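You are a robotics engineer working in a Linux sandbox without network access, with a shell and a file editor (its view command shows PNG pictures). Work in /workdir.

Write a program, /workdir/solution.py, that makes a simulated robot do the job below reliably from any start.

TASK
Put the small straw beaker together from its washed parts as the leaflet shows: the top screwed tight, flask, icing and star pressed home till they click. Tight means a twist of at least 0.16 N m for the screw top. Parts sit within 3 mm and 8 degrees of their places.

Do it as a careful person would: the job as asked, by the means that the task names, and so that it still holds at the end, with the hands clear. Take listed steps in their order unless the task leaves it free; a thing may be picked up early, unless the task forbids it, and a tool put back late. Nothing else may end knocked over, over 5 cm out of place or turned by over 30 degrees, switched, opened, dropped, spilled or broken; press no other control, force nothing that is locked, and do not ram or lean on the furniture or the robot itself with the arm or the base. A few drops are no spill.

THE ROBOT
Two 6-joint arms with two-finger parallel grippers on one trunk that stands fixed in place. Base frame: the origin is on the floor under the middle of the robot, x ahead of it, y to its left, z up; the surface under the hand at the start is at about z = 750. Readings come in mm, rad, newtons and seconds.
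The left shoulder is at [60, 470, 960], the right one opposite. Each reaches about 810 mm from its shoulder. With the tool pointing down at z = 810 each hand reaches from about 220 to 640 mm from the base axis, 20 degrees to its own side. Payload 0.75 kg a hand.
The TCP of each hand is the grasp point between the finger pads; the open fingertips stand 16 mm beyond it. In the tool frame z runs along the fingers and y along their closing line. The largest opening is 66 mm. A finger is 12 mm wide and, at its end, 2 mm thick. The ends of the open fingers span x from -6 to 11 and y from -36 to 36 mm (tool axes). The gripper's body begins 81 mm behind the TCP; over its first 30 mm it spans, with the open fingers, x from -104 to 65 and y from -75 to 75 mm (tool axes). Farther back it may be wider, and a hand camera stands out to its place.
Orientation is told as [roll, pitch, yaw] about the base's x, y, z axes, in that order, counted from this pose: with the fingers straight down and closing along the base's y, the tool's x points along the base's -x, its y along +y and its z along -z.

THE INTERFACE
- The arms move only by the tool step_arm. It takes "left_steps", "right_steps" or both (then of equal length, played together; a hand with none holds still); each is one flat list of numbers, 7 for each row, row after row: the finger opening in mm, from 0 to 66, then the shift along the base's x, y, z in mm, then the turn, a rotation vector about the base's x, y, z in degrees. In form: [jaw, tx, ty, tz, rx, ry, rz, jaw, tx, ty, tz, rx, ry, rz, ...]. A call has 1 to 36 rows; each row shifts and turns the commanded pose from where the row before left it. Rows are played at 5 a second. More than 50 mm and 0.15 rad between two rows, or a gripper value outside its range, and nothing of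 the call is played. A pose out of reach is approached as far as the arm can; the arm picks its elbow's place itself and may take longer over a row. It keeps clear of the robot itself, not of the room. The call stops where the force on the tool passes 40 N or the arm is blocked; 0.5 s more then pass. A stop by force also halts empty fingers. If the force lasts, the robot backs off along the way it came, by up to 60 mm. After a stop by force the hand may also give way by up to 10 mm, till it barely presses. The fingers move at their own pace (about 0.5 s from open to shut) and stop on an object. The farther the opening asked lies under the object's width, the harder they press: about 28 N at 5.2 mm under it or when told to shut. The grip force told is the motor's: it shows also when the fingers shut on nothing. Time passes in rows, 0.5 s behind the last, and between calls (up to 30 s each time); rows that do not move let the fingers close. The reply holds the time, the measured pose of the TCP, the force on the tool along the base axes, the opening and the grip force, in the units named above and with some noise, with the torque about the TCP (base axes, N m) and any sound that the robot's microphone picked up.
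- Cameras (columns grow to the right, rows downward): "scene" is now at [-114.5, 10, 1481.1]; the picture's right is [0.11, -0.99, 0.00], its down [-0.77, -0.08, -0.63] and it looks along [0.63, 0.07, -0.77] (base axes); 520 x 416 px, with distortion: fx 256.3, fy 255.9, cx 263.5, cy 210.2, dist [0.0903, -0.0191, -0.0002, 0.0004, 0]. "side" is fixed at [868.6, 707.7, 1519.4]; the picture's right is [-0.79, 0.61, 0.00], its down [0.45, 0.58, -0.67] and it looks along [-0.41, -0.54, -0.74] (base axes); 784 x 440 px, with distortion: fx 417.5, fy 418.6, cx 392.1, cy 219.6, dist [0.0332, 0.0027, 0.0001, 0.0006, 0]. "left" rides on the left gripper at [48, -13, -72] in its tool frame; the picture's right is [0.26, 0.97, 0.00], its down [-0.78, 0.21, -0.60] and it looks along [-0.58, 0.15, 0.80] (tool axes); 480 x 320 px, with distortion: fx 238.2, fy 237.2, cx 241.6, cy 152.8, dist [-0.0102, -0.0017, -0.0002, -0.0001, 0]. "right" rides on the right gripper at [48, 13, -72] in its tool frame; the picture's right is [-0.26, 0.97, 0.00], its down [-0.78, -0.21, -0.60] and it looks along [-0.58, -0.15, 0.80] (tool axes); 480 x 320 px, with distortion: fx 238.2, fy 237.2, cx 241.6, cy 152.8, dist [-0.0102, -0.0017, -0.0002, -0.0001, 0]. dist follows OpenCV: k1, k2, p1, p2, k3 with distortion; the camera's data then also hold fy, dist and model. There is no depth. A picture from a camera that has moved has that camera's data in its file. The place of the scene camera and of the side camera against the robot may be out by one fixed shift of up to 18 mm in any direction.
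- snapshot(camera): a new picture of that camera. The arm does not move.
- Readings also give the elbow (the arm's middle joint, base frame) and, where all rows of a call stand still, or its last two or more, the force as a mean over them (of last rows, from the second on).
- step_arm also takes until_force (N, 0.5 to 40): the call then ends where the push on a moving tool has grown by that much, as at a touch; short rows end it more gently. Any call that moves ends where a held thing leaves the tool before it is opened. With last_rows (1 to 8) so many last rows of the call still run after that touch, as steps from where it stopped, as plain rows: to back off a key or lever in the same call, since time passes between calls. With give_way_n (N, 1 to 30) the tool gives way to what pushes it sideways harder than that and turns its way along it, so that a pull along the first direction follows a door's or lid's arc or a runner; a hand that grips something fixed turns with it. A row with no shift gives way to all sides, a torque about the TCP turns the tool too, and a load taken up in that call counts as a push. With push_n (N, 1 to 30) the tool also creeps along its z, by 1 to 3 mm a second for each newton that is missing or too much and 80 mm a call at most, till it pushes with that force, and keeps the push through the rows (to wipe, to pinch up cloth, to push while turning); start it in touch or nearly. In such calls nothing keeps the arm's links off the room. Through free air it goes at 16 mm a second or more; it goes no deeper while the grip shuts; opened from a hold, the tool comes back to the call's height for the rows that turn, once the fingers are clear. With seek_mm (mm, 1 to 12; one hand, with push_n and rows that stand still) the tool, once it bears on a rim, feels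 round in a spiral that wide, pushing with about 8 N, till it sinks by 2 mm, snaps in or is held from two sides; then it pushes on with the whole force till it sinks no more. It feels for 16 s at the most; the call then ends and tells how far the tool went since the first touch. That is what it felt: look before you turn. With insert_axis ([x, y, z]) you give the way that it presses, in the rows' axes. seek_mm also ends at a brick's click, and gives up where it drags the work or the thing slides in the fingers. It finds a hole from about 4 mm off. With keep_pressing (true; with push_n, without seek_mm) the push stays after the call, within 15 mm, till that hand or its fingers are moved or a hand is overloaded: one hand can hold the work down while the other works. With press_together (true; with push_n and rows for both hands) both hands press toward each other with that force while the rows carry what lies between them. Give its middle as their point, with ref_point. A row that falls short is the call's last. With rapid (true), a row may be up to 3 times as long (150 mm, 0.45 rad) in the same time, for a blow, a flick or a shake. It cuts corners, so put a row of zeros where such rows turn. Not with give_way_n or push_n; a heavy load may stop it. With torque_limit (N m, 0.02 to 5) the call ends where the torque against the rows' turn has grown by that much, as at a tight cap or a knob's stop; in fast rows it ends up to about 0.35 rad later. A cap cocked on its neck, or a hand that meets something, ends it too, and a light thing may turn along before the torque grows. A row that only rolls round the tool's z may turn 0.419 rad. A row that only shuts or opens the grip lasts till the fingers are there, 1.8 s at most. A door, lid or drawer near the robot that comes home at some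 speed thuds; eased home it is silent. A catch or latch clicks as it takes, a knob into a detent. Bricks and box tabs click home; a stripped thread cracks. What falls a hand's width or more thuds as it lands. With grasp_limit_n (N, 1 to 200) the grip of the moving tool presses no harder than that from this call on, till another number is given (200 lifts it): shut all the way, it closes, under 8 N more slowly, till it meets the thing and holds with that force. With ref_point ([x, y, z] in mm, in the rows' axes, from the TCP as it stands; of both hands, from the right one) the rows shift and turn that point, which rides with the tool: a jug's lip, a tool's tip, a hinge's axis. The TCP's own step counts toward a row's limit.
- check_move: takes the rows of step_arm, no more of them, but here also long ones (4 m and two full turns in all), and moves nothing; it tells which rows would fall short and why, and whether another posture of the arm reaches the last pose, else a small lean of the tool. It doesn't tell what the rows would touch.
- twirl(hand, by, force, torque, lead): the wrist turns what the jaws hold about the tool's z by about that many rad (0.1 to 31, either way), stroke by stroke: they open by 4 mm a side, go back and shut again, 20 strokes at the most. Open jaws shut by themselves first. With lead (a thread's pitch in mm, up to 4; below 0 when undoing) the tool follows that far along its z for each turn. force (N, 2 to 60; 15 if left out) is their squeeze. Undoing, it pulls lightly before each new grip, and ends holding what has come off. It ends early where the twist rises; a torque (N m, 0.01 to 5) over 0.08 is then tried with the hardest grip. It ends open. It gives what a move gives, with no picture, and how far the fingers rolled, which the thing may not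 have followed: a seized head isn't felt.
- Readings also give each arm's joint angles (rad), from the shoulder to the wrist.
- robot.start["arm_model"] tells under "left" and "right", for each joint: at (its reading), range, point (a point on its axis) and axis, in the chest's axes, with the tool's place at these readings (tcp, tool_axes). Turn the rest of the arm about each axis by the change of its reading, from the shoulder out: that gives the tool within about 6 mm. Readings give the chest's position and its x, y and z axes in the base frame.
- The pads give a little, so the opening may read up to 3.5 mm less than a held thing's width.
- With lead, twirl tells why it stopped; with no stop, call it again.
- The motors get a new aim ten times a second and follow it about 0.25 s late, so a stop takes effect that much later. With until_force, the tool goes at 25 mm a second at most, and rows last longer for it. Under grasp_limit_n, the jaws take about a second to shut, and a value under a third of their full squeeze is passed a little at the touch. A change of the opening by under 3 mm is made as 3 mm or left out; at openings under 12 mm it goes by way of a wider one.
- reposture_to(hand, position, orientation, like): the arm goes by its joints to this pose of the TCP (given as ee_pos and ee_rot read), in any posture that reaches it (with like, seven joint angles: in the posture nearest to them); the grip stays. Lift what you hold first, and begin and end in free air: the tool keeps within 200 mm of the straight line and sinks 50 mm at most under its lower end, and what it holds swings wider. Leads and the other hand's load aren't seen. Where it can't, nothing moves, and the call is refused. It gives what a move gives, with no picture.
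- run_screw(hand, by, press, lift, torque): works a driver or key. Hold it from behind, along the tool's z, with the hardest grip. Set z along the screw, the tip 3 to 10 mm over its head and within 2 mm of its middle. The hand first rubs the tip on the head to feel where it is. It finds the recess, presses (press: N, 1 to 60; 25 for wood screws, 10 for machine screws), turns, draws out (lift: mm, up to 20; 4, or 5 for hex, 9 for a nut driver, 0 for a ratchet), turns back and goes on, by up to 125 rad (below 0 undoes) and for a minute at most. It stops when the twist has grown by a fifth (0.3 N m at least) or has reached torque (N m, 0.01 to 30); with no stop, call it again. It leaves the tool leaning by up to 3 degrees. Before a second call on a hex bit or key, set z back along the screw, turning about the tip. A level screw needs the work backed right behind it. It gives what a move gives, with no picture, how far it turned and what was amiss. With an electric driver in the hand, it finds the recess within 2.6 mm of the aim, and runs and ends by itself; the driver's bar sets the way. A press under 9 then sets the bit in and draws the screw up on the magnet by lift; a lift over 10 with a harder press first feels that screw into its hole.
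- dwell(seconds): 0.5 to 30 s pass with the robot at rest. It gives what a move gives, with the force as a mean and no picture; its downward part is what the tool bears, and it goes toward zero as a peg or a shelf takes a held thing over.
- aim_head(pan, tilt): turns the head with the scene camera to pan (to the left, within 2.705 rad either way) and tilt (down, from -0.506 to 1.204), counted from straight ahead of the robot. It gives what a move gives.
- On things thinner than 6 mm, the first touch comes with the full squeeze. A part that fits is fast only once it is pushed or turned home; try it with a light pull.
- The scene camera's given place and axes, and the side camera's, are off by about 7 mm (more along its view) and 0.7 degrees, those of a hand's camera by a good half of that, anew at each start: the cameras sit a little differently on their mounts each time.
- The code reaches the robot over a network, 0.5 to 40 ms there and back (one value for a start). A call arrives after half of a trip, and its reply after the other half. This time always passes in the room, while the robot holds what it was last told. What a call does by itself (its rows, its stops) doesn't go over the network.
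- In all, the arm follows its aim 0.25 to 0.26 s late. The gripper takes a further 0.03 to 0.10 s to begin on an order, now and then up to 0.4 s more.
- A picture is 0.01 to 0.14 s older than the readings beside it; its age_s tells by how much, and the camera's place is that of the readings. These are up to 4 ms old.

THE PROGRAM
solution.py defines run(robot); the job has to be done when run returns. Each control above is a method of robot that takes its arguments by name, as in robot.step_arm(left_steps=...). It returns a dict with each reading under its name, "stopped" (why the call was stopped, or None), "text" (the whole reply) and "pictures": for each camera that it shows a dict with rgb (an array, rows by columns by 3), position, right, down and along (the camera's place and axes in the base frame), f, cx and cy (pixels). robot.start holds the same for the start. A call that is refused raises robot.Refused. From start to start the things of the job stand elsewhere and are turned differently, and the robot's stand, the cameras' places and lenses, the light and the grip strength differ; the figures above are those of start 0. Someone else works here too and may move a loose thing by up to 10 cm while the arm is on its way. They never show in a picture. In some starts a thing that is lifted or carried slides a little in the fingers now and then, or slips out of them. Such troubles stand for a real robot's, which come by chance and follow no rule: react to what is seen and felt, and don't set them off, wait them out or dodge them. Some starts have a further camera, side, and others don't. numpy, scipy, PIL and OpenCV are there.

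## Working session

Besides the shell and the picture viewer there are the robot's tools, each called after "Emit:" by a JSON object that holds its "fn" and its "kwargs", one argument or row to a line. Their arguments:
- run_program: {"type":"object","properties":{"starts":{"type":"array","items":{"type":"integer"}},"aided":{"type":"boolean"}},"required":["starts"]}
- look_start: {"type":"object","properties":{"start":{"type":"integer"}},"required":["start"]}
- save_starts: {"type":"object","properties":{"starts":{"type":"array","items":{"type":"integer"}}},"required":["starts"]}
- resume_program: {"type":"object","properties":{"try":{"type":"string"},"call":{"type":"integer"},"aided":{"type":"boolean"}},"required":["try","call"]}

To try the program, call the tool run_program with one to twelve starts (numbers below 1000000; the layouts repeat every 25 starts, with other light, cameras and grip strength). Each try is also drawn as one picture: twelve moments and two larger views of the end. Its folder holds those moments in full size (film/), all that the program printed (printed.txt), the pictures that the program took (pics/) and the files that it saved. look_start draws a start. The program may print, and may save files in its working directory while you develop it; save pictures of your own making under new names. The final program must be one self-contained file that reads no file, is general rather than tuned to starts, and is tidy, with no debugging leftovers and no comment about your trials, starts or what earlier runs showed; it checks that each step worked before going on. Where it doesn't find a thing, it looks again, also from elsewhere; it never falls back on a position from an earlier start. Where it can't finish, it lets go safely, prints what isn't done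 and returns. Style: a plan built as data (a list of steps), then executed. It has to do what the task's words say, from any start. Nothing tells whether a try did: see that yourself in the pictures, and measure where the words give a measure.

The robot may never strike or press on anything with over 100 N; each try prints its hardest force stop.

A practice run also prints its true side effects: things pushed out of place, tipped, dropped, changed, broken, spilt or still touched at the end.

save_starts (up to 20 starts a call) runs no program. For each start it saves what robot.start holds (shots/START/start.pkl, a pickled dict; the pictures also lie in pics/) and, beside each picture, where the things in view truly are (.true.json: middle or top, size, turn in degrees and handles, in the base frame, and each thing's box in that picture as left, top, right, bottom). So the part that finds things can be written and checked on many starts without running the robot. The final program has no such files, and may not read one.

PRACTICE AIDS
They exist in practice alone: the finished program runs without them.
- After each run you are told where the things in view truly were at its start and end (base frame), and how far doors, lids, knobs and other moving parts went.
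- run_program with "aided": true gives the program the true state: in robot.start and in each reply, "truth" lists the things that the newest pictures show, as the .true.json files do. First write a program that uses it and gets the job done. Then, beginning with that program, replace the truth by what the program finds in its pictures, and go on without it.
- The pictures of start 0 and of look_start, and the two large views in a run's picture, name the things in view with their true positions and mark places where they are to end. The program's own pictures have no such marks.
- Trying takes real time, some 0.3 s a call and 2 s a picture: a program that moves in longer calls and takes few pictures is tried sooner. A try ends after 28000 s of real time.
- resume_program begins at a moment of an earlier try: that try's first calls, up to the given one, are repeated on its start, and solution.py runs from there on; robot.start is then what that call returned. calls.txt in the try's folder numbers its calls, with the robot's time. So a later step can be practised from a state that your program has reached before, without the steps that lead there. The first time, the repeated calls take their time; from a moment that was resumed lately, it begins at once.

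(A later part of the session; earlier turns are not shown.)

```bash
cd /workdir; for f in build.py core.py hooks.py run_dev.py off.py sd.py dt.py plantest.py truth.py x_survey.py ed.py n.sh m.sh; do echo "=== $f"; cat dev/$f; done
```

```text
=== build.py
import sys,glob,re
src=''.join(open(f).read() for f in sorted(glob.glob('/workdir/src/*.py')))
if sys.argv[1:2]==['final']:
    src=''.join(l for l in src.splitlines(True) if '#dbg' not in l)
else:
    stop=sys.argv[1] if len(sys.argv)>1 else 'None'; res=repr('/workdir/runs/'+sys.argv[2]) if len(sys.argv)>2 and sys.argv[2]!='-' else 'None'
    src+=open('/workdir/dev/hooks.py').read()+f'STOP={stop}\nRESUME={res}\n'+open('/workdir/dev/run_dev.py').read()
    if len(sys.argv)>3: src+=open(sys.argv[3]).read()
open('/workdir/solution.py','w').write(src); compile(src,'s','exec'); print(len(src.splitlines()),'lines')
if len(sys.argv)>2 and sys.argv[2]!='-':
    import pickle; print('resume at call',pickle.load(open('/workdir/runs/'+sys.argv[2],'rb')).get('calls'))
=== core.py
import os,glob
os.environ.setdefault('OMP_NUM_THREADS','1'); os.environ.setdefault('OPENBLAS_NUM_THREADS','1')
for _f in sorted(glob.glob('/workdir/src/*.py')): exec(compile(open(_f).read(),_f,'exec'))
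import pickle
np.set_printoptions(precision=2,suppress=True,linewidth=170)
def posture_of(o,h): return Posture(frame(o[h+'_ee_pos'],Rotation.from_euler('xyz',o[h+'_ee_rot']).as_matrix()@TOOL_DOWN),np.delete(o[h+'_joint angles'],2),o[h+'_width'])
def views_of(L,cals,first=None):
    V=[];prev=first
    for tag,o in L:
        if 'left_ee_pos' in o: prev=o
        for h,P in o['pictures'].items():
            if h in HANDS:
                v=View(h,P,{k:posture_of(prev,k) for k in HANDS},cals); v.tag=tag; v.raw=P['rgb']; v.truth=o.get('truth'); V.append(v)
    for h in HANDS:
        G=[inverse(v.postures[h].pose)@v.told for v in V if v.hand==h]
        if G: cals[h].told_mount=frame(np.mean(G,0)[:3,3],Rotation.from_matrix(np.mean(G,0)[:3,:3]).as_matrix())
    return V
def draw(view,matches,s=3,crop=None,gamma=.75):
    im=cv2.resize((255*np.clip(view.rgb/255,0,1)**gamma).astype(np.uint8)[:,:,::-1],None,fx=s,fy=s,interpolation=cv2.INTER_CUBIC)
    for m in matches:
        if m.view is not view or not len(m.points): continue
        px=view.project(apply(view.sees(m.body),m.points)); r=m.misses()
        for p,f,w,e,o in zip(px,m.found,m.weights,r,m.outer):
            c=((0,255,0) if o else (255,255,0)) if abs(e)<1 and w>.15 else (0,0,255)
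            cv2.circle(im,tuple(((p+.5)*s*8-4).astype(int)),8,c,-1,cv2.LINE_AA,3)
    if crop is not None:
        x,y,w,h=crop; x=int(np.clip(x-w/2,0,view.width-w)); y=int(np.clip(y-h/2,0,view.height-h)); im=im[y*s:(y+h)*s,x*s:(x+w)*s]
    return im
def load_views(d):
    L=[]
    with open(f'/workdir/runs/{d}/views.pkl','rb') as f:
        while True:
            try: L.append(pickle.load(f))
            except EOFError: return L
def load_state(d,name):
    S=pickle.load(open(f'/workdir/runs/{d}/state_{name}.pkl','rb')); cals={h:Calibration(h) for h in HANDS}
    for h,a in zip(HANDS,S['arms']): cals[h].x[:]=a[0]; cals[h].told_mount=a[1]
    return S,cals
def view_of(rec,cals):
    h,P,o,t=rec; P=dict(P); P['rgb']=cv2.imdecode(P['rgb'],1); v=View(h,P,{k:posture_of(o,k) for k in HANDS},cals); v.truth=t; v.reading=o; return v
def load_all(p):
    L=[]
    with open(p,'rb') as f:
        while True:
            try: L.append(pickle.load(f))
            except EOFError: return L
=== hooks.py


# ---------------------------------------------------------------- development hooks
import pickle, time, os, traceback
NAMES=dict(boot='boot',band='band',collar='collar',sieve='sieve',seal='seal',straw='straw',loop='loop',flask='flask',top='screw top',icing='icing',star='star',board='board',leaflet='leaflet')
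DBG=dict(t=0,views=[],truth={},n=0,notes=None,calls=0,cpu=time.process_time())
def note(text):
    if DBG['notes'] is None: DBG['notes']=open('notes.txt','w')
    DBG['notes'].write(f"{DBG['t']:.0f} {text}\n"); DBG['notes'].flush()
def take_truth(reply):
    for t in reply.get('truth') or []:
        for n in NAMES:
            if NAMES[n] in t['name']: DBG['truth'][n]=t
def log_reply(reply,rig=None,args={}):
    for h,a in rig.arms.items():
        if h+'_steps' in args:
            with open('joints.pkl','ab') as f: pickle.dump((h,reply['t'],a.aim,a.posture.pose,a.joints,a.force,reply[h+'_wrist_torque'],len(args[h+'_steps'])//7),f)
    DBG['t']=reply['t']; DBG['calls']+=1; take_truth(reply)
    for line in reply['text'].split('\n'):
        if not line.startswith(('t:','left_','right_','left joints al','right joints al','chest','head ','stops so')) and line.strip(): note('  >> '+line[:300])
def log_view(rig,hand,reply):
    take_truth(reply); DBG['calls']+=reply is not rig.robot.start
    P=dict(reply['pictures'][hand]); P['rgb']=cv2.imencode('.png',P['rgb'])[1]
    with open('views.pkl','ab') as f: pickle.dump((hand,P,{k:v for k,v in rig.reading.items() if k not in('pictures','truth')},dict(DBG['truth'])),f)
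    DBG['n']+=1
def home_of(n,t):
    c=np.array(t['centre']); yaw=t['yaw']*DEG; R=turn(yaw*Z)
    if n=='leaflet': return frame([*(c-96.5*R[:,1])[:2],750],R)
    if n=='board': return frame([c[0],c[1],750],R)
    if n=='flask' and t['tilt']>45: R=R@turn(np.pi/2*Y)
    else: R=R@turn(t['tilt']*DEG*X)
    return frame(c-R@PARTS[n].mesh.centre,R)
def stub_survey(job,views):
    B={n:Body(PARTS[n],home_of(n,t),RESTING) for n,t in DBG['truth'].items()}
    P=[b for n,b in B.items() if n not in('board','leaflet')]; cals=[a.calibration for a in job.arms]
    for R in (20,14,8,4,3,7,4,2):
        if R==7:
            for b in P:
                if support(M,b)<.6: b.x[:]=0
        M=[match(v,b,list(B.values()),R) for v in views for b in P if 0<v.sees(b)[2,3]<600]+[match(v,f,[],3) for v in views for f in v.fingers]
        adjust(M,[*cals,*P,*views],max(R/3,.5))
    note('survey '+' '.join(f"{n} {b.x[:3].round(1)} {support(M,b):.2f}" for n,b in B.items() if b in P))
    return B
def overlay(view,matches,s=2):
    im=cv2.resize((255*np.clip(view.rgb/255,0,1)**.75).astype(np.uint8)[:,:,::-1],None,fx=s,fy=s,interpolation=cv2.INTER_CUBIC)
    for m in matches:
        if m.view is not view or not len(m.points): continue
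        px=view.project(apply(view.sees(m.body),m.points)); r=m.misses()
        for p,w,e,o in zip(px,m.weights,r,m.outer):
            c=((0,255,0) if o else (255,255,0)) if abs(e)<1 and w>.25 else (0,0,255)
            cv2.circle(im,tuple(((p+.5)*s*8-4).astype(int)),7,c,-1,cv2.LINE_AA,3)
    return im
def describe(job,b):
    P=job.rig.arms[b.hand].pose@b.pose if b.hand else b.pose; t=DBG['truth'].get(b.part.name)
    return f"{b.part.name} at {P[:3,3].round(1)} tilt {angle_between(P[:3,2],Z)/DEG:.1f} d {b.x[:3].round(1)} {(b.x[3:6]/DEG).round(1)} sq {b.x[6]:.2f}"+(f" true-est {(t['centre']-apply(P,b.part.mesh.centre)).round(1)} tilt {t['tilt']}" if t else '')
def sketch(job,views,matches,bodies):
    for k,v in enumerate(views): cv2.imwrite(f"m{DBG['n']:03d}_{k}_{bodies[0].part.name}.jpg",overlay(v,matches))
    for b in [b for b in bodies if b.part.name not in list(job.built)[1:-1]]: note(f"  m{DBG['n']:03d} {support(matches,b):.2f} {describe(job,b)}")
    if len(bodies)>2: note('  parts '+' '.join(f"{b.part.name} {support(matches,b):.2f} {b.x[:3].round(1)}" for b in bodies if b.part.name in list(job.built)[1:]))
def peek(job,hand,tag):
    v=job.rig.view(hand); cv2.imwrite(f"m{DBG['n']:03d}_{tag}.jpg",overlay(v,[]))
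    note('  truth '+'; '.join(f"{n} {t['centre']} {t['tilt']}° {t['foot_top_z']}" for n,t in DBG['truth'].items() if n in list(job.built)[-1:]+[a.held.part.name for a in job.arms if a.held]))
def save_state(job,name):
    S=dict(calls=DBG['calls'],built=dict(job.built),things={n:b.pose for n,b in job.things.items()},arms=[(a.calibration.x.copy(),a.calibration.told_mount,a.aim,a.jaw) for a in job.arms],truth=dict(DBG['truth']),held=[a.held and (a.held.part.name,a.held.pose,a.held.x[6],a.held.part.grips.index(a.hold.grip) if a.hold.grip in a.held.part.grips else 0) for a in job.arms],reading={k:v for k,v in job.rig.reading.items() if k not in('pictures','truth')})
    pickle.dump(S,open(f'state_{name}.pkl','wb')); note(f"== {name} call {DBG['calls']} cpu {time.process_time()-DBG['cpu']:.0f}")
def load_job(robot,path):
    S=pickle.load(open(path,'rb')); job=Job.__new__(Job); rig=job.rig=Rig.__new__(Rig); rig.robot,rig.reading,rig.clicks=robot,robot.start,0
    if 'left_ee_pos' not in rig.reading: rig.reading=robot.dwell(seconds=.5)
    rig.arms={h:Arm(rig,h) for h in HANDS}; job.arms=list(rig.arms.values())
    for a,(x,m,aim,jaw) in zip(job.arms,S['arms']): a.calibration.x[:]=x; a.calibration.told_mount=m; a.aim=aim; a.jaw=jaw; a.slack=np.zeros(6)
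    DBG['calls']=S.get('calls',0); job.built={}
    for st in PLAN[:len(S['built'])]: job.built[st.part]=job.built.get(st.onto,0)+st.seat
    pass; job.things={n:Body(PARTS[n],P) for n,P in S['things'].items()}; DBG['truth']=S['truth']
    for a,h in zip(job.arms,S.get('held',())):
        if h: a.held=Body(PARTS[h[0]],h[1],HELD,a.hand,h[2]); a.hold=Hold(PARTS[h[0]].grips[h[3]],h[1],0)
    return job
=== run_dev.py

def run(robot):
    try:
        if RESUME: job=load_job(robot,RESUME)
        else: job=Job(robot); job.survey()
        for step in PLAN[len(job.built):STOP]:
            save_state(job,step.part); job.carry_out(step)
        save_state(job,'end')
    except Exception:
        note(traceback.format_exc()); save_state(job,'fail'); print(traceback.format_exc()[-400:])
=== off.py
from core import *
exec(open('/workdir/dev/hooks.py').read())
def note(t): print(t)
class R: pass
def offline(run,name):
    import glob
    d=sorted(glob.glob(f'/workdir/runs/{run}*'))[-1]
    S=pickle.load(open(f'{d}/state_{name}.pkl','rb')); r=R(); r.start=S.get('reading') or load_views(os.path.basename(d))[-1][2]; r.Refused=Exception
    return load_job(r,f'{d}/state_{name}.pkl')
=== sd.py
from core import *
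from truth import start_truth,home_of
from mont import mont
import sys,time
def survey_data(s):
    d=sorted(glob.glob(f'/workdir/runs/*_start{s}'))[0]
    L=load_views(os.path.basename(d)); S,cals=load_state(os.path.basename(d),'end' if os.path.exists(d+'/state_end.pkl') and not os.path.exists(d+'/state_boot.pkl') else 'boot')
    for c in cals.values(): c.x[:11]=0
    T=start_truth(s); T.update(L[13][3])
    return [view_of(r,cals) for r in L[2:14]],cals,T
=== dt.py
from sd import *
import core
VERB='-v' in sys.argv
core.note=lambda t: print(t) if VERB else None
def check(s):
    V,cals,T=survey_data(s); t0=time.time(); things=find_things(V); out=[]
    com=[n for n in things if n in T and n not in('leaflet','board')]
    A=np.array([things[n].centre for n in com]); B=np.array([T[n]['centre'] for n in com]); e=np.linalg.norm(A-B,axis=1); ok=e<max(25,2*np.median(e))
    a,b=A[ok].mean(0),B[ok].mean(0); ang=np.angle(np.vdot((A[ok]-a)[:,:2]@[1,1j],(B[ok]-b)[:,:2]@[1,1j])); R=turn(ang*Z)
    for n in PARTS:
        if n not in things: out.append(f'{n} MISSING'); continue
        if n not in T: continue
        P=things[n].pose; err=R@(things[n].centre-a)+b-T[n]['centre']; H=home_of(n,T[n]); tl=abs(angle_between(P[:3,2],Z)/DEG-T[n]['tilt'])
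        if n=='leaflet': err=R@(P[:3,3]-a)+b-H[:3,3]
        ax=angle_between(P[:3,2],H[:3,2])/DEG if n in('flask','star') else wrap(heading(P[:,0])-heading(H[:,0]),PARTS[n].symmetry)/DEG if n in('collar','loop','board','leaflet') else 0
        if np.linalg.norm(err)>2.5 or tl>3 or abs(ax)>4: out.append(f'{n} {err.round()} tilt{tl:.0f} ax{ax:.0f}')
    print(s,f'{time.time()-t0:.0f}s shift {(b-a).round(1)} rot {ang/DEG:.1f}','; '.join(out),flush=True)
    if VERB:
        M=[match(v,b,list(things.values()),2) for v in V for b in things.values()]; cv2.imwrite('/workdir/view/a.png',mont([draw(v,M,2) for v in V],4,.42))
if __name__=='__main__':
    for s in [int(a) for a in sys.argv[1:] if a!='-v']: check(s)
=== plantest.py
from truth import *
exec(open('/workdir/dev/hooks.py').read())
import sys
LEAF={0:(774,226,-92)}
class Fake:
    Refused=RuntimeError
    def __init__(s,n): s.start=pickle.load(open(f'/workdir/shots/{n}/start.pkl','rb'))
def note(t): pass
def log_view(*a): pass
def calibrate_mount(v): pass
import core; core.log_view=log_view; core.calibrate_mount=calibrate_mount
for n in (map(int,sys.argv[1:]) if sys.argv[1:] else range(25)):
    job=Job(Fake(n)); D=start_truth(n); job.things={k:Body(PARTS[k],home_of(k,t)) for k,t in D.items()}; out=[]; t0=time.time()
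    for st in PLAN:
        places,rise=job.places(st); m=best_move(job.arms,job.things[st.part],places,rise,job.clouds(st.part))
        if m is None: out.append(st.part+':NONE'); place=places[0][1]
        else:
            place=m.place; tool=place@inverse(m.hold.pose); out.append(f"{st.part[:3]}:{m.arm.hand[0]}{m.cost:.0f}/{angle_between(tool[:3,2],-Z)/DEG:.0f}")
        job.things[st.part]=Body(PARTS[st.part],place); job.built.append(st.part)
    print(n,job.things['boot'].pose[:2,3].round(),*out,f'{time.time()-t0:.0f}s',flush=True)
=== truth.py
from core import *
import json
NAMES=dict(boot='boot',band='band',collar='collar',sieve='sieve',seal='seal',straw='straw',loop='loop',flask='flask',top='screw top',icing='icing',star='star',board='board',leaflet='leaflet')
def start_truth(s):
    D={}
    for f in sorted(glob.glob(f'/workdir/shots/{s%25}/pics/*.true.json')):
        j=json.load(open(f)); j=j if isinstance(j,list) else j.get('things',j)
        for t in j:
            for n in NAMES:
                if NAMES[n] in t['name']: D[n]=t
    return D
if __name__=='__main__':
    for s in range(25):
        D=start_truth(s); b=D['board']; R=turn(b['yaw']*DEG*Z)
        f=lambda n:(R.T@(np.array(D[n]['centre'])-b['centre']))[:2].round(0).astype(int).tolist() if n in D else None
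        g=lambda n:'%s %d,%d'%(n[:3],*D[n]['centre'][:2]) if n in D else n+'?'
        print(s,f('seal'),f('loop'),f('straw'),*[g(n) for n in ('board','boot','flask','band','sieve','top','icing','collar','star')],'fy',D['flask']['yaw'],'st',D['star']['tilt'] if 'star' in D else '')
def home_of(n,t):
    c=np.array(t['centre']); yaw=t['yaw']*DEG; R=turn(yaw*Z)
    if n=='leaflet': return frame([*(c-96.5*R[:,1])[:2],750],R)
    if n=='board': return frame([c[0],c[1],750],R)
    if n=='flask' and t['tilt']>45: R=R@turn(np.pi/2*Y)
    else: R=R@turn(t['tilt']*DEG*X)
    return frame(c-R@PARTS[n].mesh.centre,R)
=== x_survey.py

def stub_survey(job,views): return {}
def run(robot):
    job=Job(robot); job.survey(); save_state(job,'end')
=== ed.py
def sub(f,a,b,n=1):
    f='/workdir/'+f; s=open(f).read(); assert a in s,(f,a); open(f,'w').write(s.replace(a,b) if n==0 else s.replace(a,b,n))
=== n.sh
#!/bin/bash
# usage: n.sh [run-dir-pattern] [from-line] [count]
d=$(ls -d /workdir/runs/${1:-0}* | tail -1); echo $d; grep -v "glide ahead" $d/notes.txt | grep -v '^ ' | sed 's/np.float64//g; s/array//g; s/  */ /g' | cut -c1-200 | tail -n +${2:-1} | head -${3:-60}
=== m.sh
#!/bin/bash
# usage: m.sh cols scale [glob] [run pattern]
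d=$(ls -d /workdir/runs/${4:-0}* | tail -1); rm -f /workdir/view/a.png; python /workdir/dev/mont.py /workdir/view/a.png $1 $2 $(eval ls $d/${3:-m*}.jpg)
```

View /workdir/start0/pics/000_side.png

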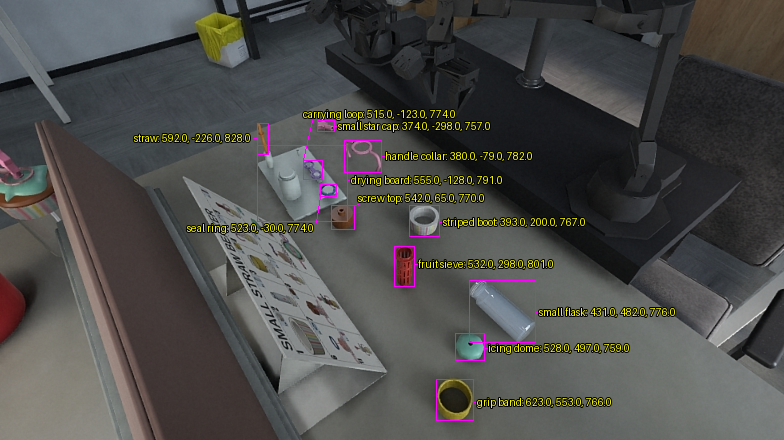

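```bash
cd /workdir; python dev/truth.py; rm -f view/a.png; python dev/dt.py 102 -v
```

```text
0 [-95, -40] [-1, -40] [94, 45] boa 555,-128 boo 393,200 fla 431,482 ban 623,553 sie 532,298 top 542,65 ici 528,497 col 380,-79 sta 374,-298 fy -87.0 st 93
1 [-95, -40] [-1, -40] [95, 45] boa 556,-63 boo 474,183 fla 677,631 ban 501,455 sie 603,363 top 408,279 ici 385,662 col 522,-237 sta 345,183 fy 65.0 st 93
2 [-95, -41] [-1, -41] [96, 45] boa 479,-81 boo 506,286 fla 753,549 ban 498,465 sie 444,390 top 448,178 ici 467,566 col 583,-108 sta 521,25 fy 22.0 st 93
3 [-95, -41] [-1, -40] [95, 46] boa 545,-173 boo 483,243 fla 371,174 ban 367,336 sie 561,403 top 557,99 ici 578,294 col 658,-155 sta 347,-37 fy -115.0 st 93
4 [-95, -40] [-1, -40] [94, 46] boa 430,-147 boo 416,204 fla 320,563 ban 271,310 sie 399,396 top 308,133 ici 454,482 col 620,-186 sta 432,65 fy 79.0 st 93
5 [-95, -40] [-1, -40] [95, 45] boa 551,-100 boo 364,74 fla 484,195 ban 452,308 sie 475,515 top 470,81 ici 379,398 col 614,-266 sta 613,-119 fy -148.0 st 93
6 [-95, -40] [-1, -40] [95, 45] boa 550,-140 boo 339,48 fla 554,69 ban 530,342 sie 682,515 top 459,239 ici 438,446 col 433,-223 sta 686,-168 fy 163.0 st 93
7 [-95, -40] [-1, -40] [95, 45] boa 507,-111 boo 628,429 fla 576,200 ban 509,353 sie 563,592 top 479,167 ici 282,216 col 613,-332 sta 513,-109 fy -98.0 st 93
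8 [-95, -40] [-1, -40] [95, 44] boa 503,-33 boo 512,182 fla 346,584 ban 400,305 sie 504,298 top 508,464 ici 555,630 col 456,-213 sta 348,9 fy -43.0 st 93
9 [-96, -40] [-1, -40] [95, 45] boa 573,-188 boo 538,272 fla 412,59 ban 375,195 sie 406,327 top 490,580 ici 572,502 col 426,-120 sta 584,-317 fy -92.0 st 95
10 [-95, -40] [-1, -40] [95, 45] boa 550,-190 boo 438,216 fla 540,18 ban 387,412 sie 562,151 top 337,119 ici 569,407 col 690,-218 sta 370,-76 fy 15.0 st 93
11 [-94, -40] [-1, -39] [95, 45] boa 457,-114 boo 430,114 fla 592,257 ban 283,301 sie 693,484 top 527,442 ici 397,327 col 336,-18 sta 701,-221 fy 24.0 st 93
12 [-95, -41] [-1, -41] [95, 45] boa 417,-247 boo 444,330 fla 521,189 ban 372,208 sie 406,464 top 375,23 ici 570,390 col 578,-312 sta 440,-365 fy -101.0 st 93
13 [-95, -40] [-1, -40] [95, 45] boa 478,-181 boo 529,227 fla 530,51 ban 494,407 sie 424,210 top 307,247 ici 670,489 col 377,62 sta 680,-208 fy 3.0 st 93
14 [-95, -39] [-2, -39] [95, 45] boa 451,-145 boo 370,108 fla 599,264 ban 483,199 sie 522,104 top 361,372 ici 356,497 col 327,-213 sta 512,-181 fy 120.0 st 93
15 [-95, -40] [-1, -40] [95, 45] boa 558,-126 boo 480,352 fla 537,223 ban 441,524 sie 360,113 top 436,235 ici 343,389 col 388,-121 sta 538,81 fy 83.0 st 93
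16 [-95, -39] [-1, -40] [95, 44] boa 470,-129 boo 571,98 fla 538,259 ban 396,218 sie 508,468 top 473,371 ici 364,382 col 365,32 sta 509,-331 fy -20.0 st 93
17 [-95, -39] [-1, -40] [95, 44] boa 481,-128 boo 552,202 fla 373,98 ban 439,276 sie 538,404 top 543,99 ici 600,539 col 333,-71 sta 679,-253 fy 16.0 st 93
18 [-95, -39] [-1, -40] [95, 45] boa 549,-133 boo 550,150 fla 357,365 ban 574,259 sie 472,296 top 362,213 ici 644,398 col 692,-208 sta 326,-119 fy -154.0 st 93
19 [-95, -40] [-1, -40] [95, 45] boa 562,-196 boo 551,355 fla 363,264 ban 375,472 sie 529,174 top 668,405 ici 534,501 col 424,-319 sta 447,-30 fy 177.0 st 93
20 [-95, -40] [-2, -40] [94, 46] boa 534,-54 boo 582,293 fla 349,253 ban 345,512 sie 630,649 top 557,167 ici 519,510 col 669,-200 sta 375,56 fy -80.0 st 93
21 [-95, -40] [-1, -40] [95, 45] boa 560,-110 boo 505,480 fla 363,218 ban 495,651 sie 490,98 top 515,208 ici 389,466 col 399,28 sta 416,-148 fy -50.0 st 93
22 [-95, -40] [-1, -40] [96, 44] boa 554,-172 boo 580,254 fla 523,108 ban 380,145 sie 533,577 top 368,260 ici 534,346 col 377,-2 sta 417,-142 fy 80.0 st 93
23 [-96, -40] [-1, -40] [94, 45] boa 528,-152 boo 371,220 fla 572,339 ban 399,383 sie 540,454 top 541,179 ici 336,499 col 521,54 sta 671,-137 fy -43.0 st 93
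24 [-94, -41] [0, -39] [95, 46] boa 389,-112 boo 419,449 fla 495,337 ban 323,624 sie 501,579 top 475,260 ici 418,592 col 497,115 sta 502,-52 fy -27.0 st 93
  landmark band 5 of 5 [1, 3, 3, 4, 5]
  landmark top 2 of 3 [1, 6]
  landmark icing 2 of 2 [1, 5]
  landmark sieve 5 of 6 [2, 3, 4, 6, 6]
  landmark seal 3 of 3 [0, 1, 6]
  landmark straw 2 of 2 [7, 11]
    leaflet [614.96 264.58  -1.58] [ 1.76 -4.74  2.91 -0.    0.    0.   -0.  ] 0.68
    guess band share 0.70 support 0.77 at [500. 466. 766.] axis [-0.  0.  1.]
    guess band share 0.63 support 0.14 at [499. 471. 780.] axis [-0.98 -0.2  -0.  ]
    guess band share 0.61 support 0.17 at [492. 467. 780.] axis [0.96 0.29 0.  ]
    guess top share 0.75 support 0.34 at [447. 172. 771.] axis [-0.24 -0.35 -0.91]
    guess top share 0.74 support 0.35 at [447. 171. 777.] axis [0.52 0.85 0.  ]
    guess top share 0.73 support 0.68 at [449. 178. 769.] axis [ 0. -0.  1.]
    guess top share 0.67 support 0.16 at [442. 165. 777.] axis [-0.54 -0.84  0.  ]
    guess top share 0.66 support 0.27 at [443. 169. 771.] axis [ 0.26  0.33 -0.91]
    guess icing share 0.53 support 0.31 at [464. 567. 759.] axis [-0. -0. -1.]
    guess icing share 0.52 support 0.47 at [469. 568. 759.] axis [-0. -0.  1.]
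    guess sieve share 0.69 support 0.55 at [446. 392. 801.] axis [ 0.  0. -1.]
    guess sieve share 0.68 support 0.79 at [445. 392. 800.] axis [-0. -0.  1.]
    guess sieve share 0.51 support 0.23 at [449. 425. 769.] axis [-0.13 -0.99  0.05]
    guess sieve share 0.48 support 0.23 at [446. 399. 769.] axis [0.21 0.98 0.05]
    guess seal share 0.60 support 0.60 at [465.  19. 774.] axis [-0.  0.  1.]
    guess straw share 0.35 support 0.42 at [ 498. -186.  827.] axis [-0. -0.  1.]
    guess straw share 0.21 support 0.03 at [490. 483. 828.] axis [ 0. -0.  1.]
    guess loop share 0.52 support 0.58 at [441. -73. 774.] axis [-0.  0.  1.]
    guess loop share 0.49 support 0.53 at [440. -73. 774.] axis [-0. -0.  1.]
    guess collar share 0.54 support 0.35 at [ 593. -106.  782.] axis [ 0. -0.  1.]
    guess collar share 0.34 support 0.11 at [ 621. -121.  766.] axis [-0.13  0.92  0.37]
    guess star share 0.70 support 0.57 at [521.  29. 770.] axis [ 0.87 -0.48 -0.07]
    guess star share 0.59 support 0.28 at [522.  30. 769.] axis [-0.85  0.53 -0.04]
    guess star share 0.43 support 0.18 at [ 657. -103.  757.] axis [-0.95  0.32 -0.05]
    guess boot share 0.83 support 0.24 at [778.  82. 768.] axis [-0. -0.  1.]
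    guess boot share 0.81 support 0.37 at [779. 548. 768.] axis [-0. -0.  1.]
    guess boot share 0.79 support 0.38 at [780. 549. 768.] axis [0. 0. 1.]
    guess boot share 0.79 support 0.26 at [643. 423. 768.] axis [-0.  0.  1.]
    guess flask share 0.54 support 0.53 at [752. 550. 776.] axis [0.93 0.37 0.  ]
    guess flask share 0.49 support 0.21 at [ 218. -378.  776.] axis [-0.05  1.    0.  ]
    guess flask share 0.48 support 0.29 at [ 217. -381.  776.] axis [ 0.03 -1.   -0.  ]
    guess flask share 0.41 support 0.19 at [ 217. -376.  816.] axis [ 0. -0.  1.]
    guess flask share 0.39 support 0.36 at [679. 508. 776.] axis [-0.82 -0.58  0.  ]
    guess flask share 0.36 support 0.32 at [710. 534. 816.] axis [ 0. -0.  1.]
survey leaflet 0.00 band 0.90 top 0.71 icing 0.59 sieve 0.85 seal 0.77 straw 0.86 loop 0.72 board 0.81 star 0.79 boot 0.44 flask 0.80
102 30s shift [-1.8 -1.1  0. ] rot -0.0 boot [270. 261.   1.] tilt0 ax0; flask [ 3.  1. -0.] tilt0 ax1; collar MISSING; leaflet [1. 0. 3.] tilt0 ax-1
```

View /workdir/view/a.png

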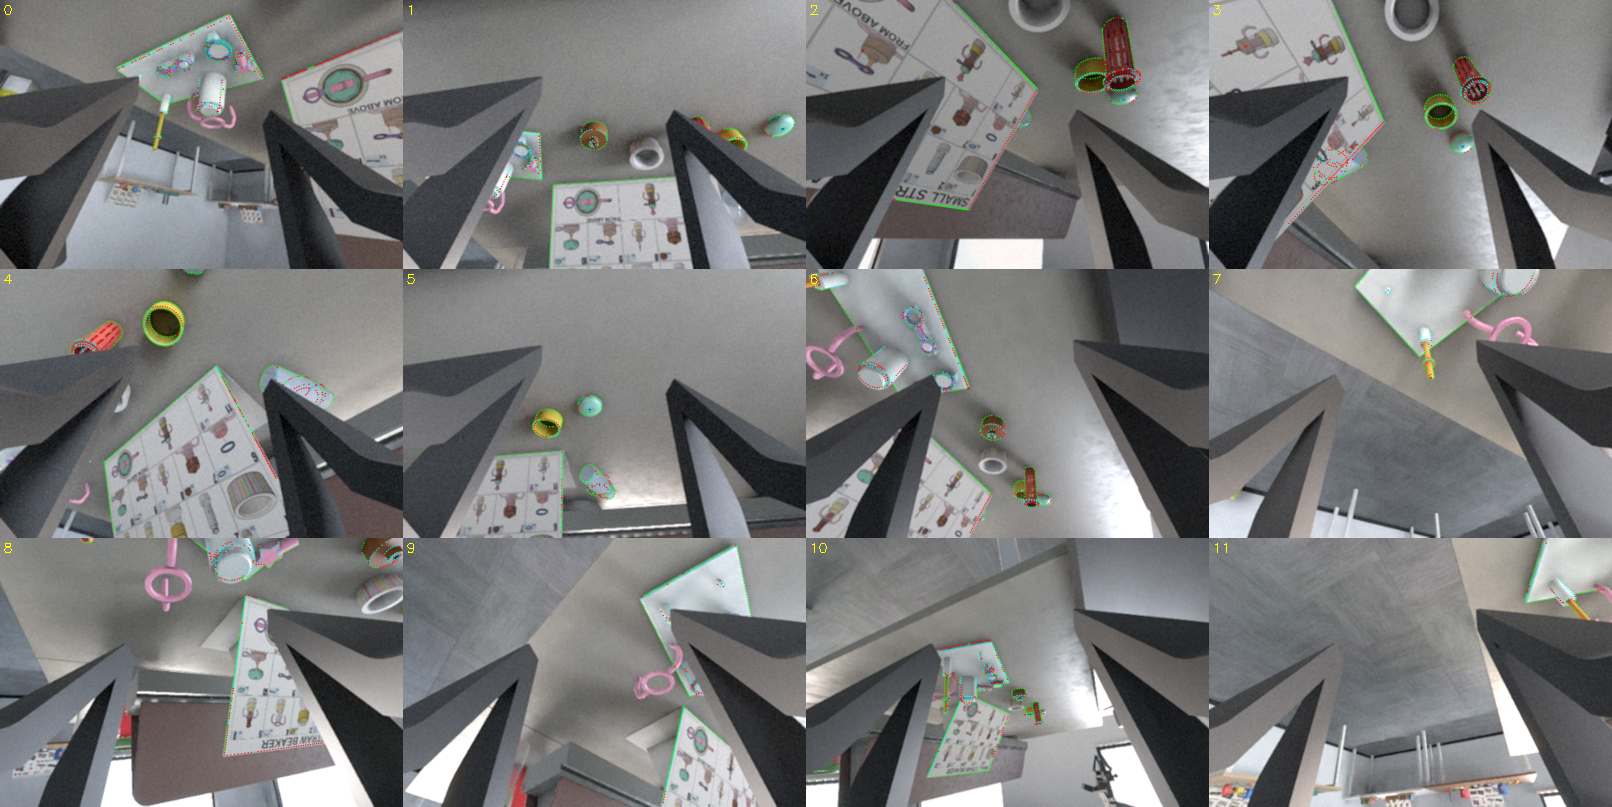

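```bash
cd /workdir; (python dev/dt.py 101 103 104 105 106 107 > /tmp/a.txt 2>&1 &  python dev/dt.py 108 109 110 111 112 113 114 > /tmp/b.txt 2>&1; wait); cat /tmp/a.txt /tmp/b.txt
```

```text
101 25s shift [1.  1.3 0.8] rot 0.3 boot MISSING; flask [2. 3. 1.] tilt0 ax12; collar [ 1. -5. -4.] tilt5 ax-1; seal MISSING; straw MISSING; loop MISSING; board MISSING; leaflet [-198. -238.    1.] tilt0 ax8
103 28s shift [-2.8 -0.5 -0. ] rot 0.1 boot MISSING; flask [-0. -1. -0.] tilt0 ax8; straw MISSING; loop [ 0. -1. -0.] tilt0 ax180; board MISSING; leaflet [1. 2. 3.] tilt1 ax-0
104 25s shift [-7.5 -0.4  0.1] rot 0.0 boot [307. 213.   1.] tilt0 ax0; flask [-0.  2.  0.] tilt0 ax11; straw MISSING; board MISSING; leaflet [2. 5. 2.] tilt1 ax0
105 27s shift [-4.2  1.9  0.2] rot 0.3 boot MISSING; flask [-0. -1. -0.] tilt0 ax17; straw MISSING; star MISSING; board MISSING; leaflet [2. 3. 4.] tilt1 ax-0
106 21s shift [-7.2 -4.7  0.4] rot -0.2 boot MISSING; flask MISSING; seal MISSING; straw MISSING; loop MISSING; star MISSING; board MISSING; leaflet [-198. -271.    1.] tilt1 ax-10
107 20s shift [-0.6  0.7  0.4] rot 0.1 boot MISSING; flask [-0. -3.  0.] tilt0 ax4; seal MISSING; straw MISSING; loop MISSING; star MISSING; board MISSING; leaflet [-211. -116.    1.] tilt0 ax-23
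108 27s shift [-3.   1.9  0.2] rot 0.8 boot MISSING; flask [ 0.  0. -0.] tilt0 ax8; straw MISSING; board MISSING; leaflet [2. 3. 4.] tilt0 ax-0
109 27s shift [-3.3  0.2  0.2] rot 0.4 boot MISSING; flask [-0. -1. -0.] tilt0 ax5; straw MISSING; loop [ 0. -1. -0.] tilt0 ax179; star MISSING; board MISSING; leaflet [ 2. -0.  3.] tilt1 ax0
110 24s shift [ 1.9 -7.3  0.3] rot -0.7 boot MISSING; flask MISSING; seal MISSING; straw MISSING; loop MISSING; board MISSING; leaflet [-188. -312.    1.] tilt0 ax-10
111 27s shift [ 4.3 -1.5  0.1] rot 0.0 boot [194. 152.   1.] tilt0 ax0; flask [ 2.  0. -0.] tilt0 ax16; straw MISSING; board MISSING; leaflet [4. 2. 3.] tilt1 ax0
112 22s shift [-1.9 -1.4  0.2] rot 0.2 boot MISSING; flask [-0. -0.  0.] tilt0 ax16; straw MISSING; loop [-1. -1.  0.] tilt0 ax-180; star MISSING; board MISSING; leaflet [ 3. -0.  4.] tilt0 ax0
113 24s shift [-0.1  0.2  0.2] rot 0.1 boot [150.  82.   1.] tilt0 ax0; flask [-101. -217.   -0.] tilt0 ax85; straw MISSING; loop [23. 35.  0.] tilt0 ax-60; board MISSING; leaflet [-180. -321.   -0.] tilt1 ax-18
114 29s shift [-5.9  1.6  0. ] rot -0.2 boot MISSING; flask [-0.  2.  0.] tilt0 ax22; band [ 0.  3. -0.] tilt0 ax0; collar [-2. -2.  0.] tilt0 ax1; sieve [ 1.  2. -1.] tilt0 ax0; straw [ 4. -7. -0.] tilt0 ax0; icing [ 0.  3. -0.] tilt0 ax0; leaflet [3. 6. 2.] tilt1 ax1
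```

```bash
cd /workdir; rm -f view/a.png; python dev/dt.py 104 -v | grep -E "straw|landmark|boot|flask|survey|leaf"
```

```text
  landmark band 3 of 3 [1, 3, 5]
  landmark top 2 of 2 [1, 6]
  landmark icing 3 of 4 [3, 4, 5]
  landmark sieve 3 of 3 [2, 3, 4]
  landmark seal 2 of 3 [6, 9]
    leaflet [604.07 243.47  -1.55] [-3.62 -4.78  1.48  0.01  0.01  0.02  0.  ] 0.77
    guess straw share 0.45 support 0.06 at [280. 161. 828.] axis [ 0. -0.  1.]
    guess boot share 0.78 support 0.29 at [464. -67. 768.] axis [-0.  0.  1.]
    guess boot share 0.69 support 0.34 at [226. 553. 768.] axis [-0. -0.  1.]
    guess boot share 0.68 support 0.36 at [730. 417. 768.] axis [0. 0. 1.]
    guess boot share 0.67 support 0.25 at [737.  41. 768.] axis [-0. -0.  1.]
    guess flask share 0.75 support 0.75 at [328. 565. 776.] axis [ 0.37  0.93 -0.  ]
    guess flask share 0.74 support 0.61 at [327. 562. 776.] axis [-0.38 -0.93 -0.  ]
    guess flask share 0.67 support 0.34 at [311. 530. 816.] axis [-0.  0.  1.]
    guess flask share 0.63 support 0.24 at [906. 393. 776.] axis [-0.93 -0.36  0.  ]
    guess flask share 0.63 support 0.18 at [909. 397. 776.] axis [0.97 0.25 0.  ]
    guess flask share 0.62 support 0.30 at [442. -60. 776.] axis [-0.87  0.5   0.  ]
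survey leaflet 0.00 band 0.91 top 0.88 icing 0.82 sieve 0.81 seal 0.61 loop 0.83 collar 0.89 star 0.87 boot 0.44 flask 0.84
104 25s shift [-7.5 -0.4  0.1] rot 0.0 boot [307. 213.   1.] tilt0 ax0; flask [-0.  2.  0.] tilt0 ax11; straw MISSING; board MISSING; leaflet [2. 5. 2.] tilt1 ax0
```

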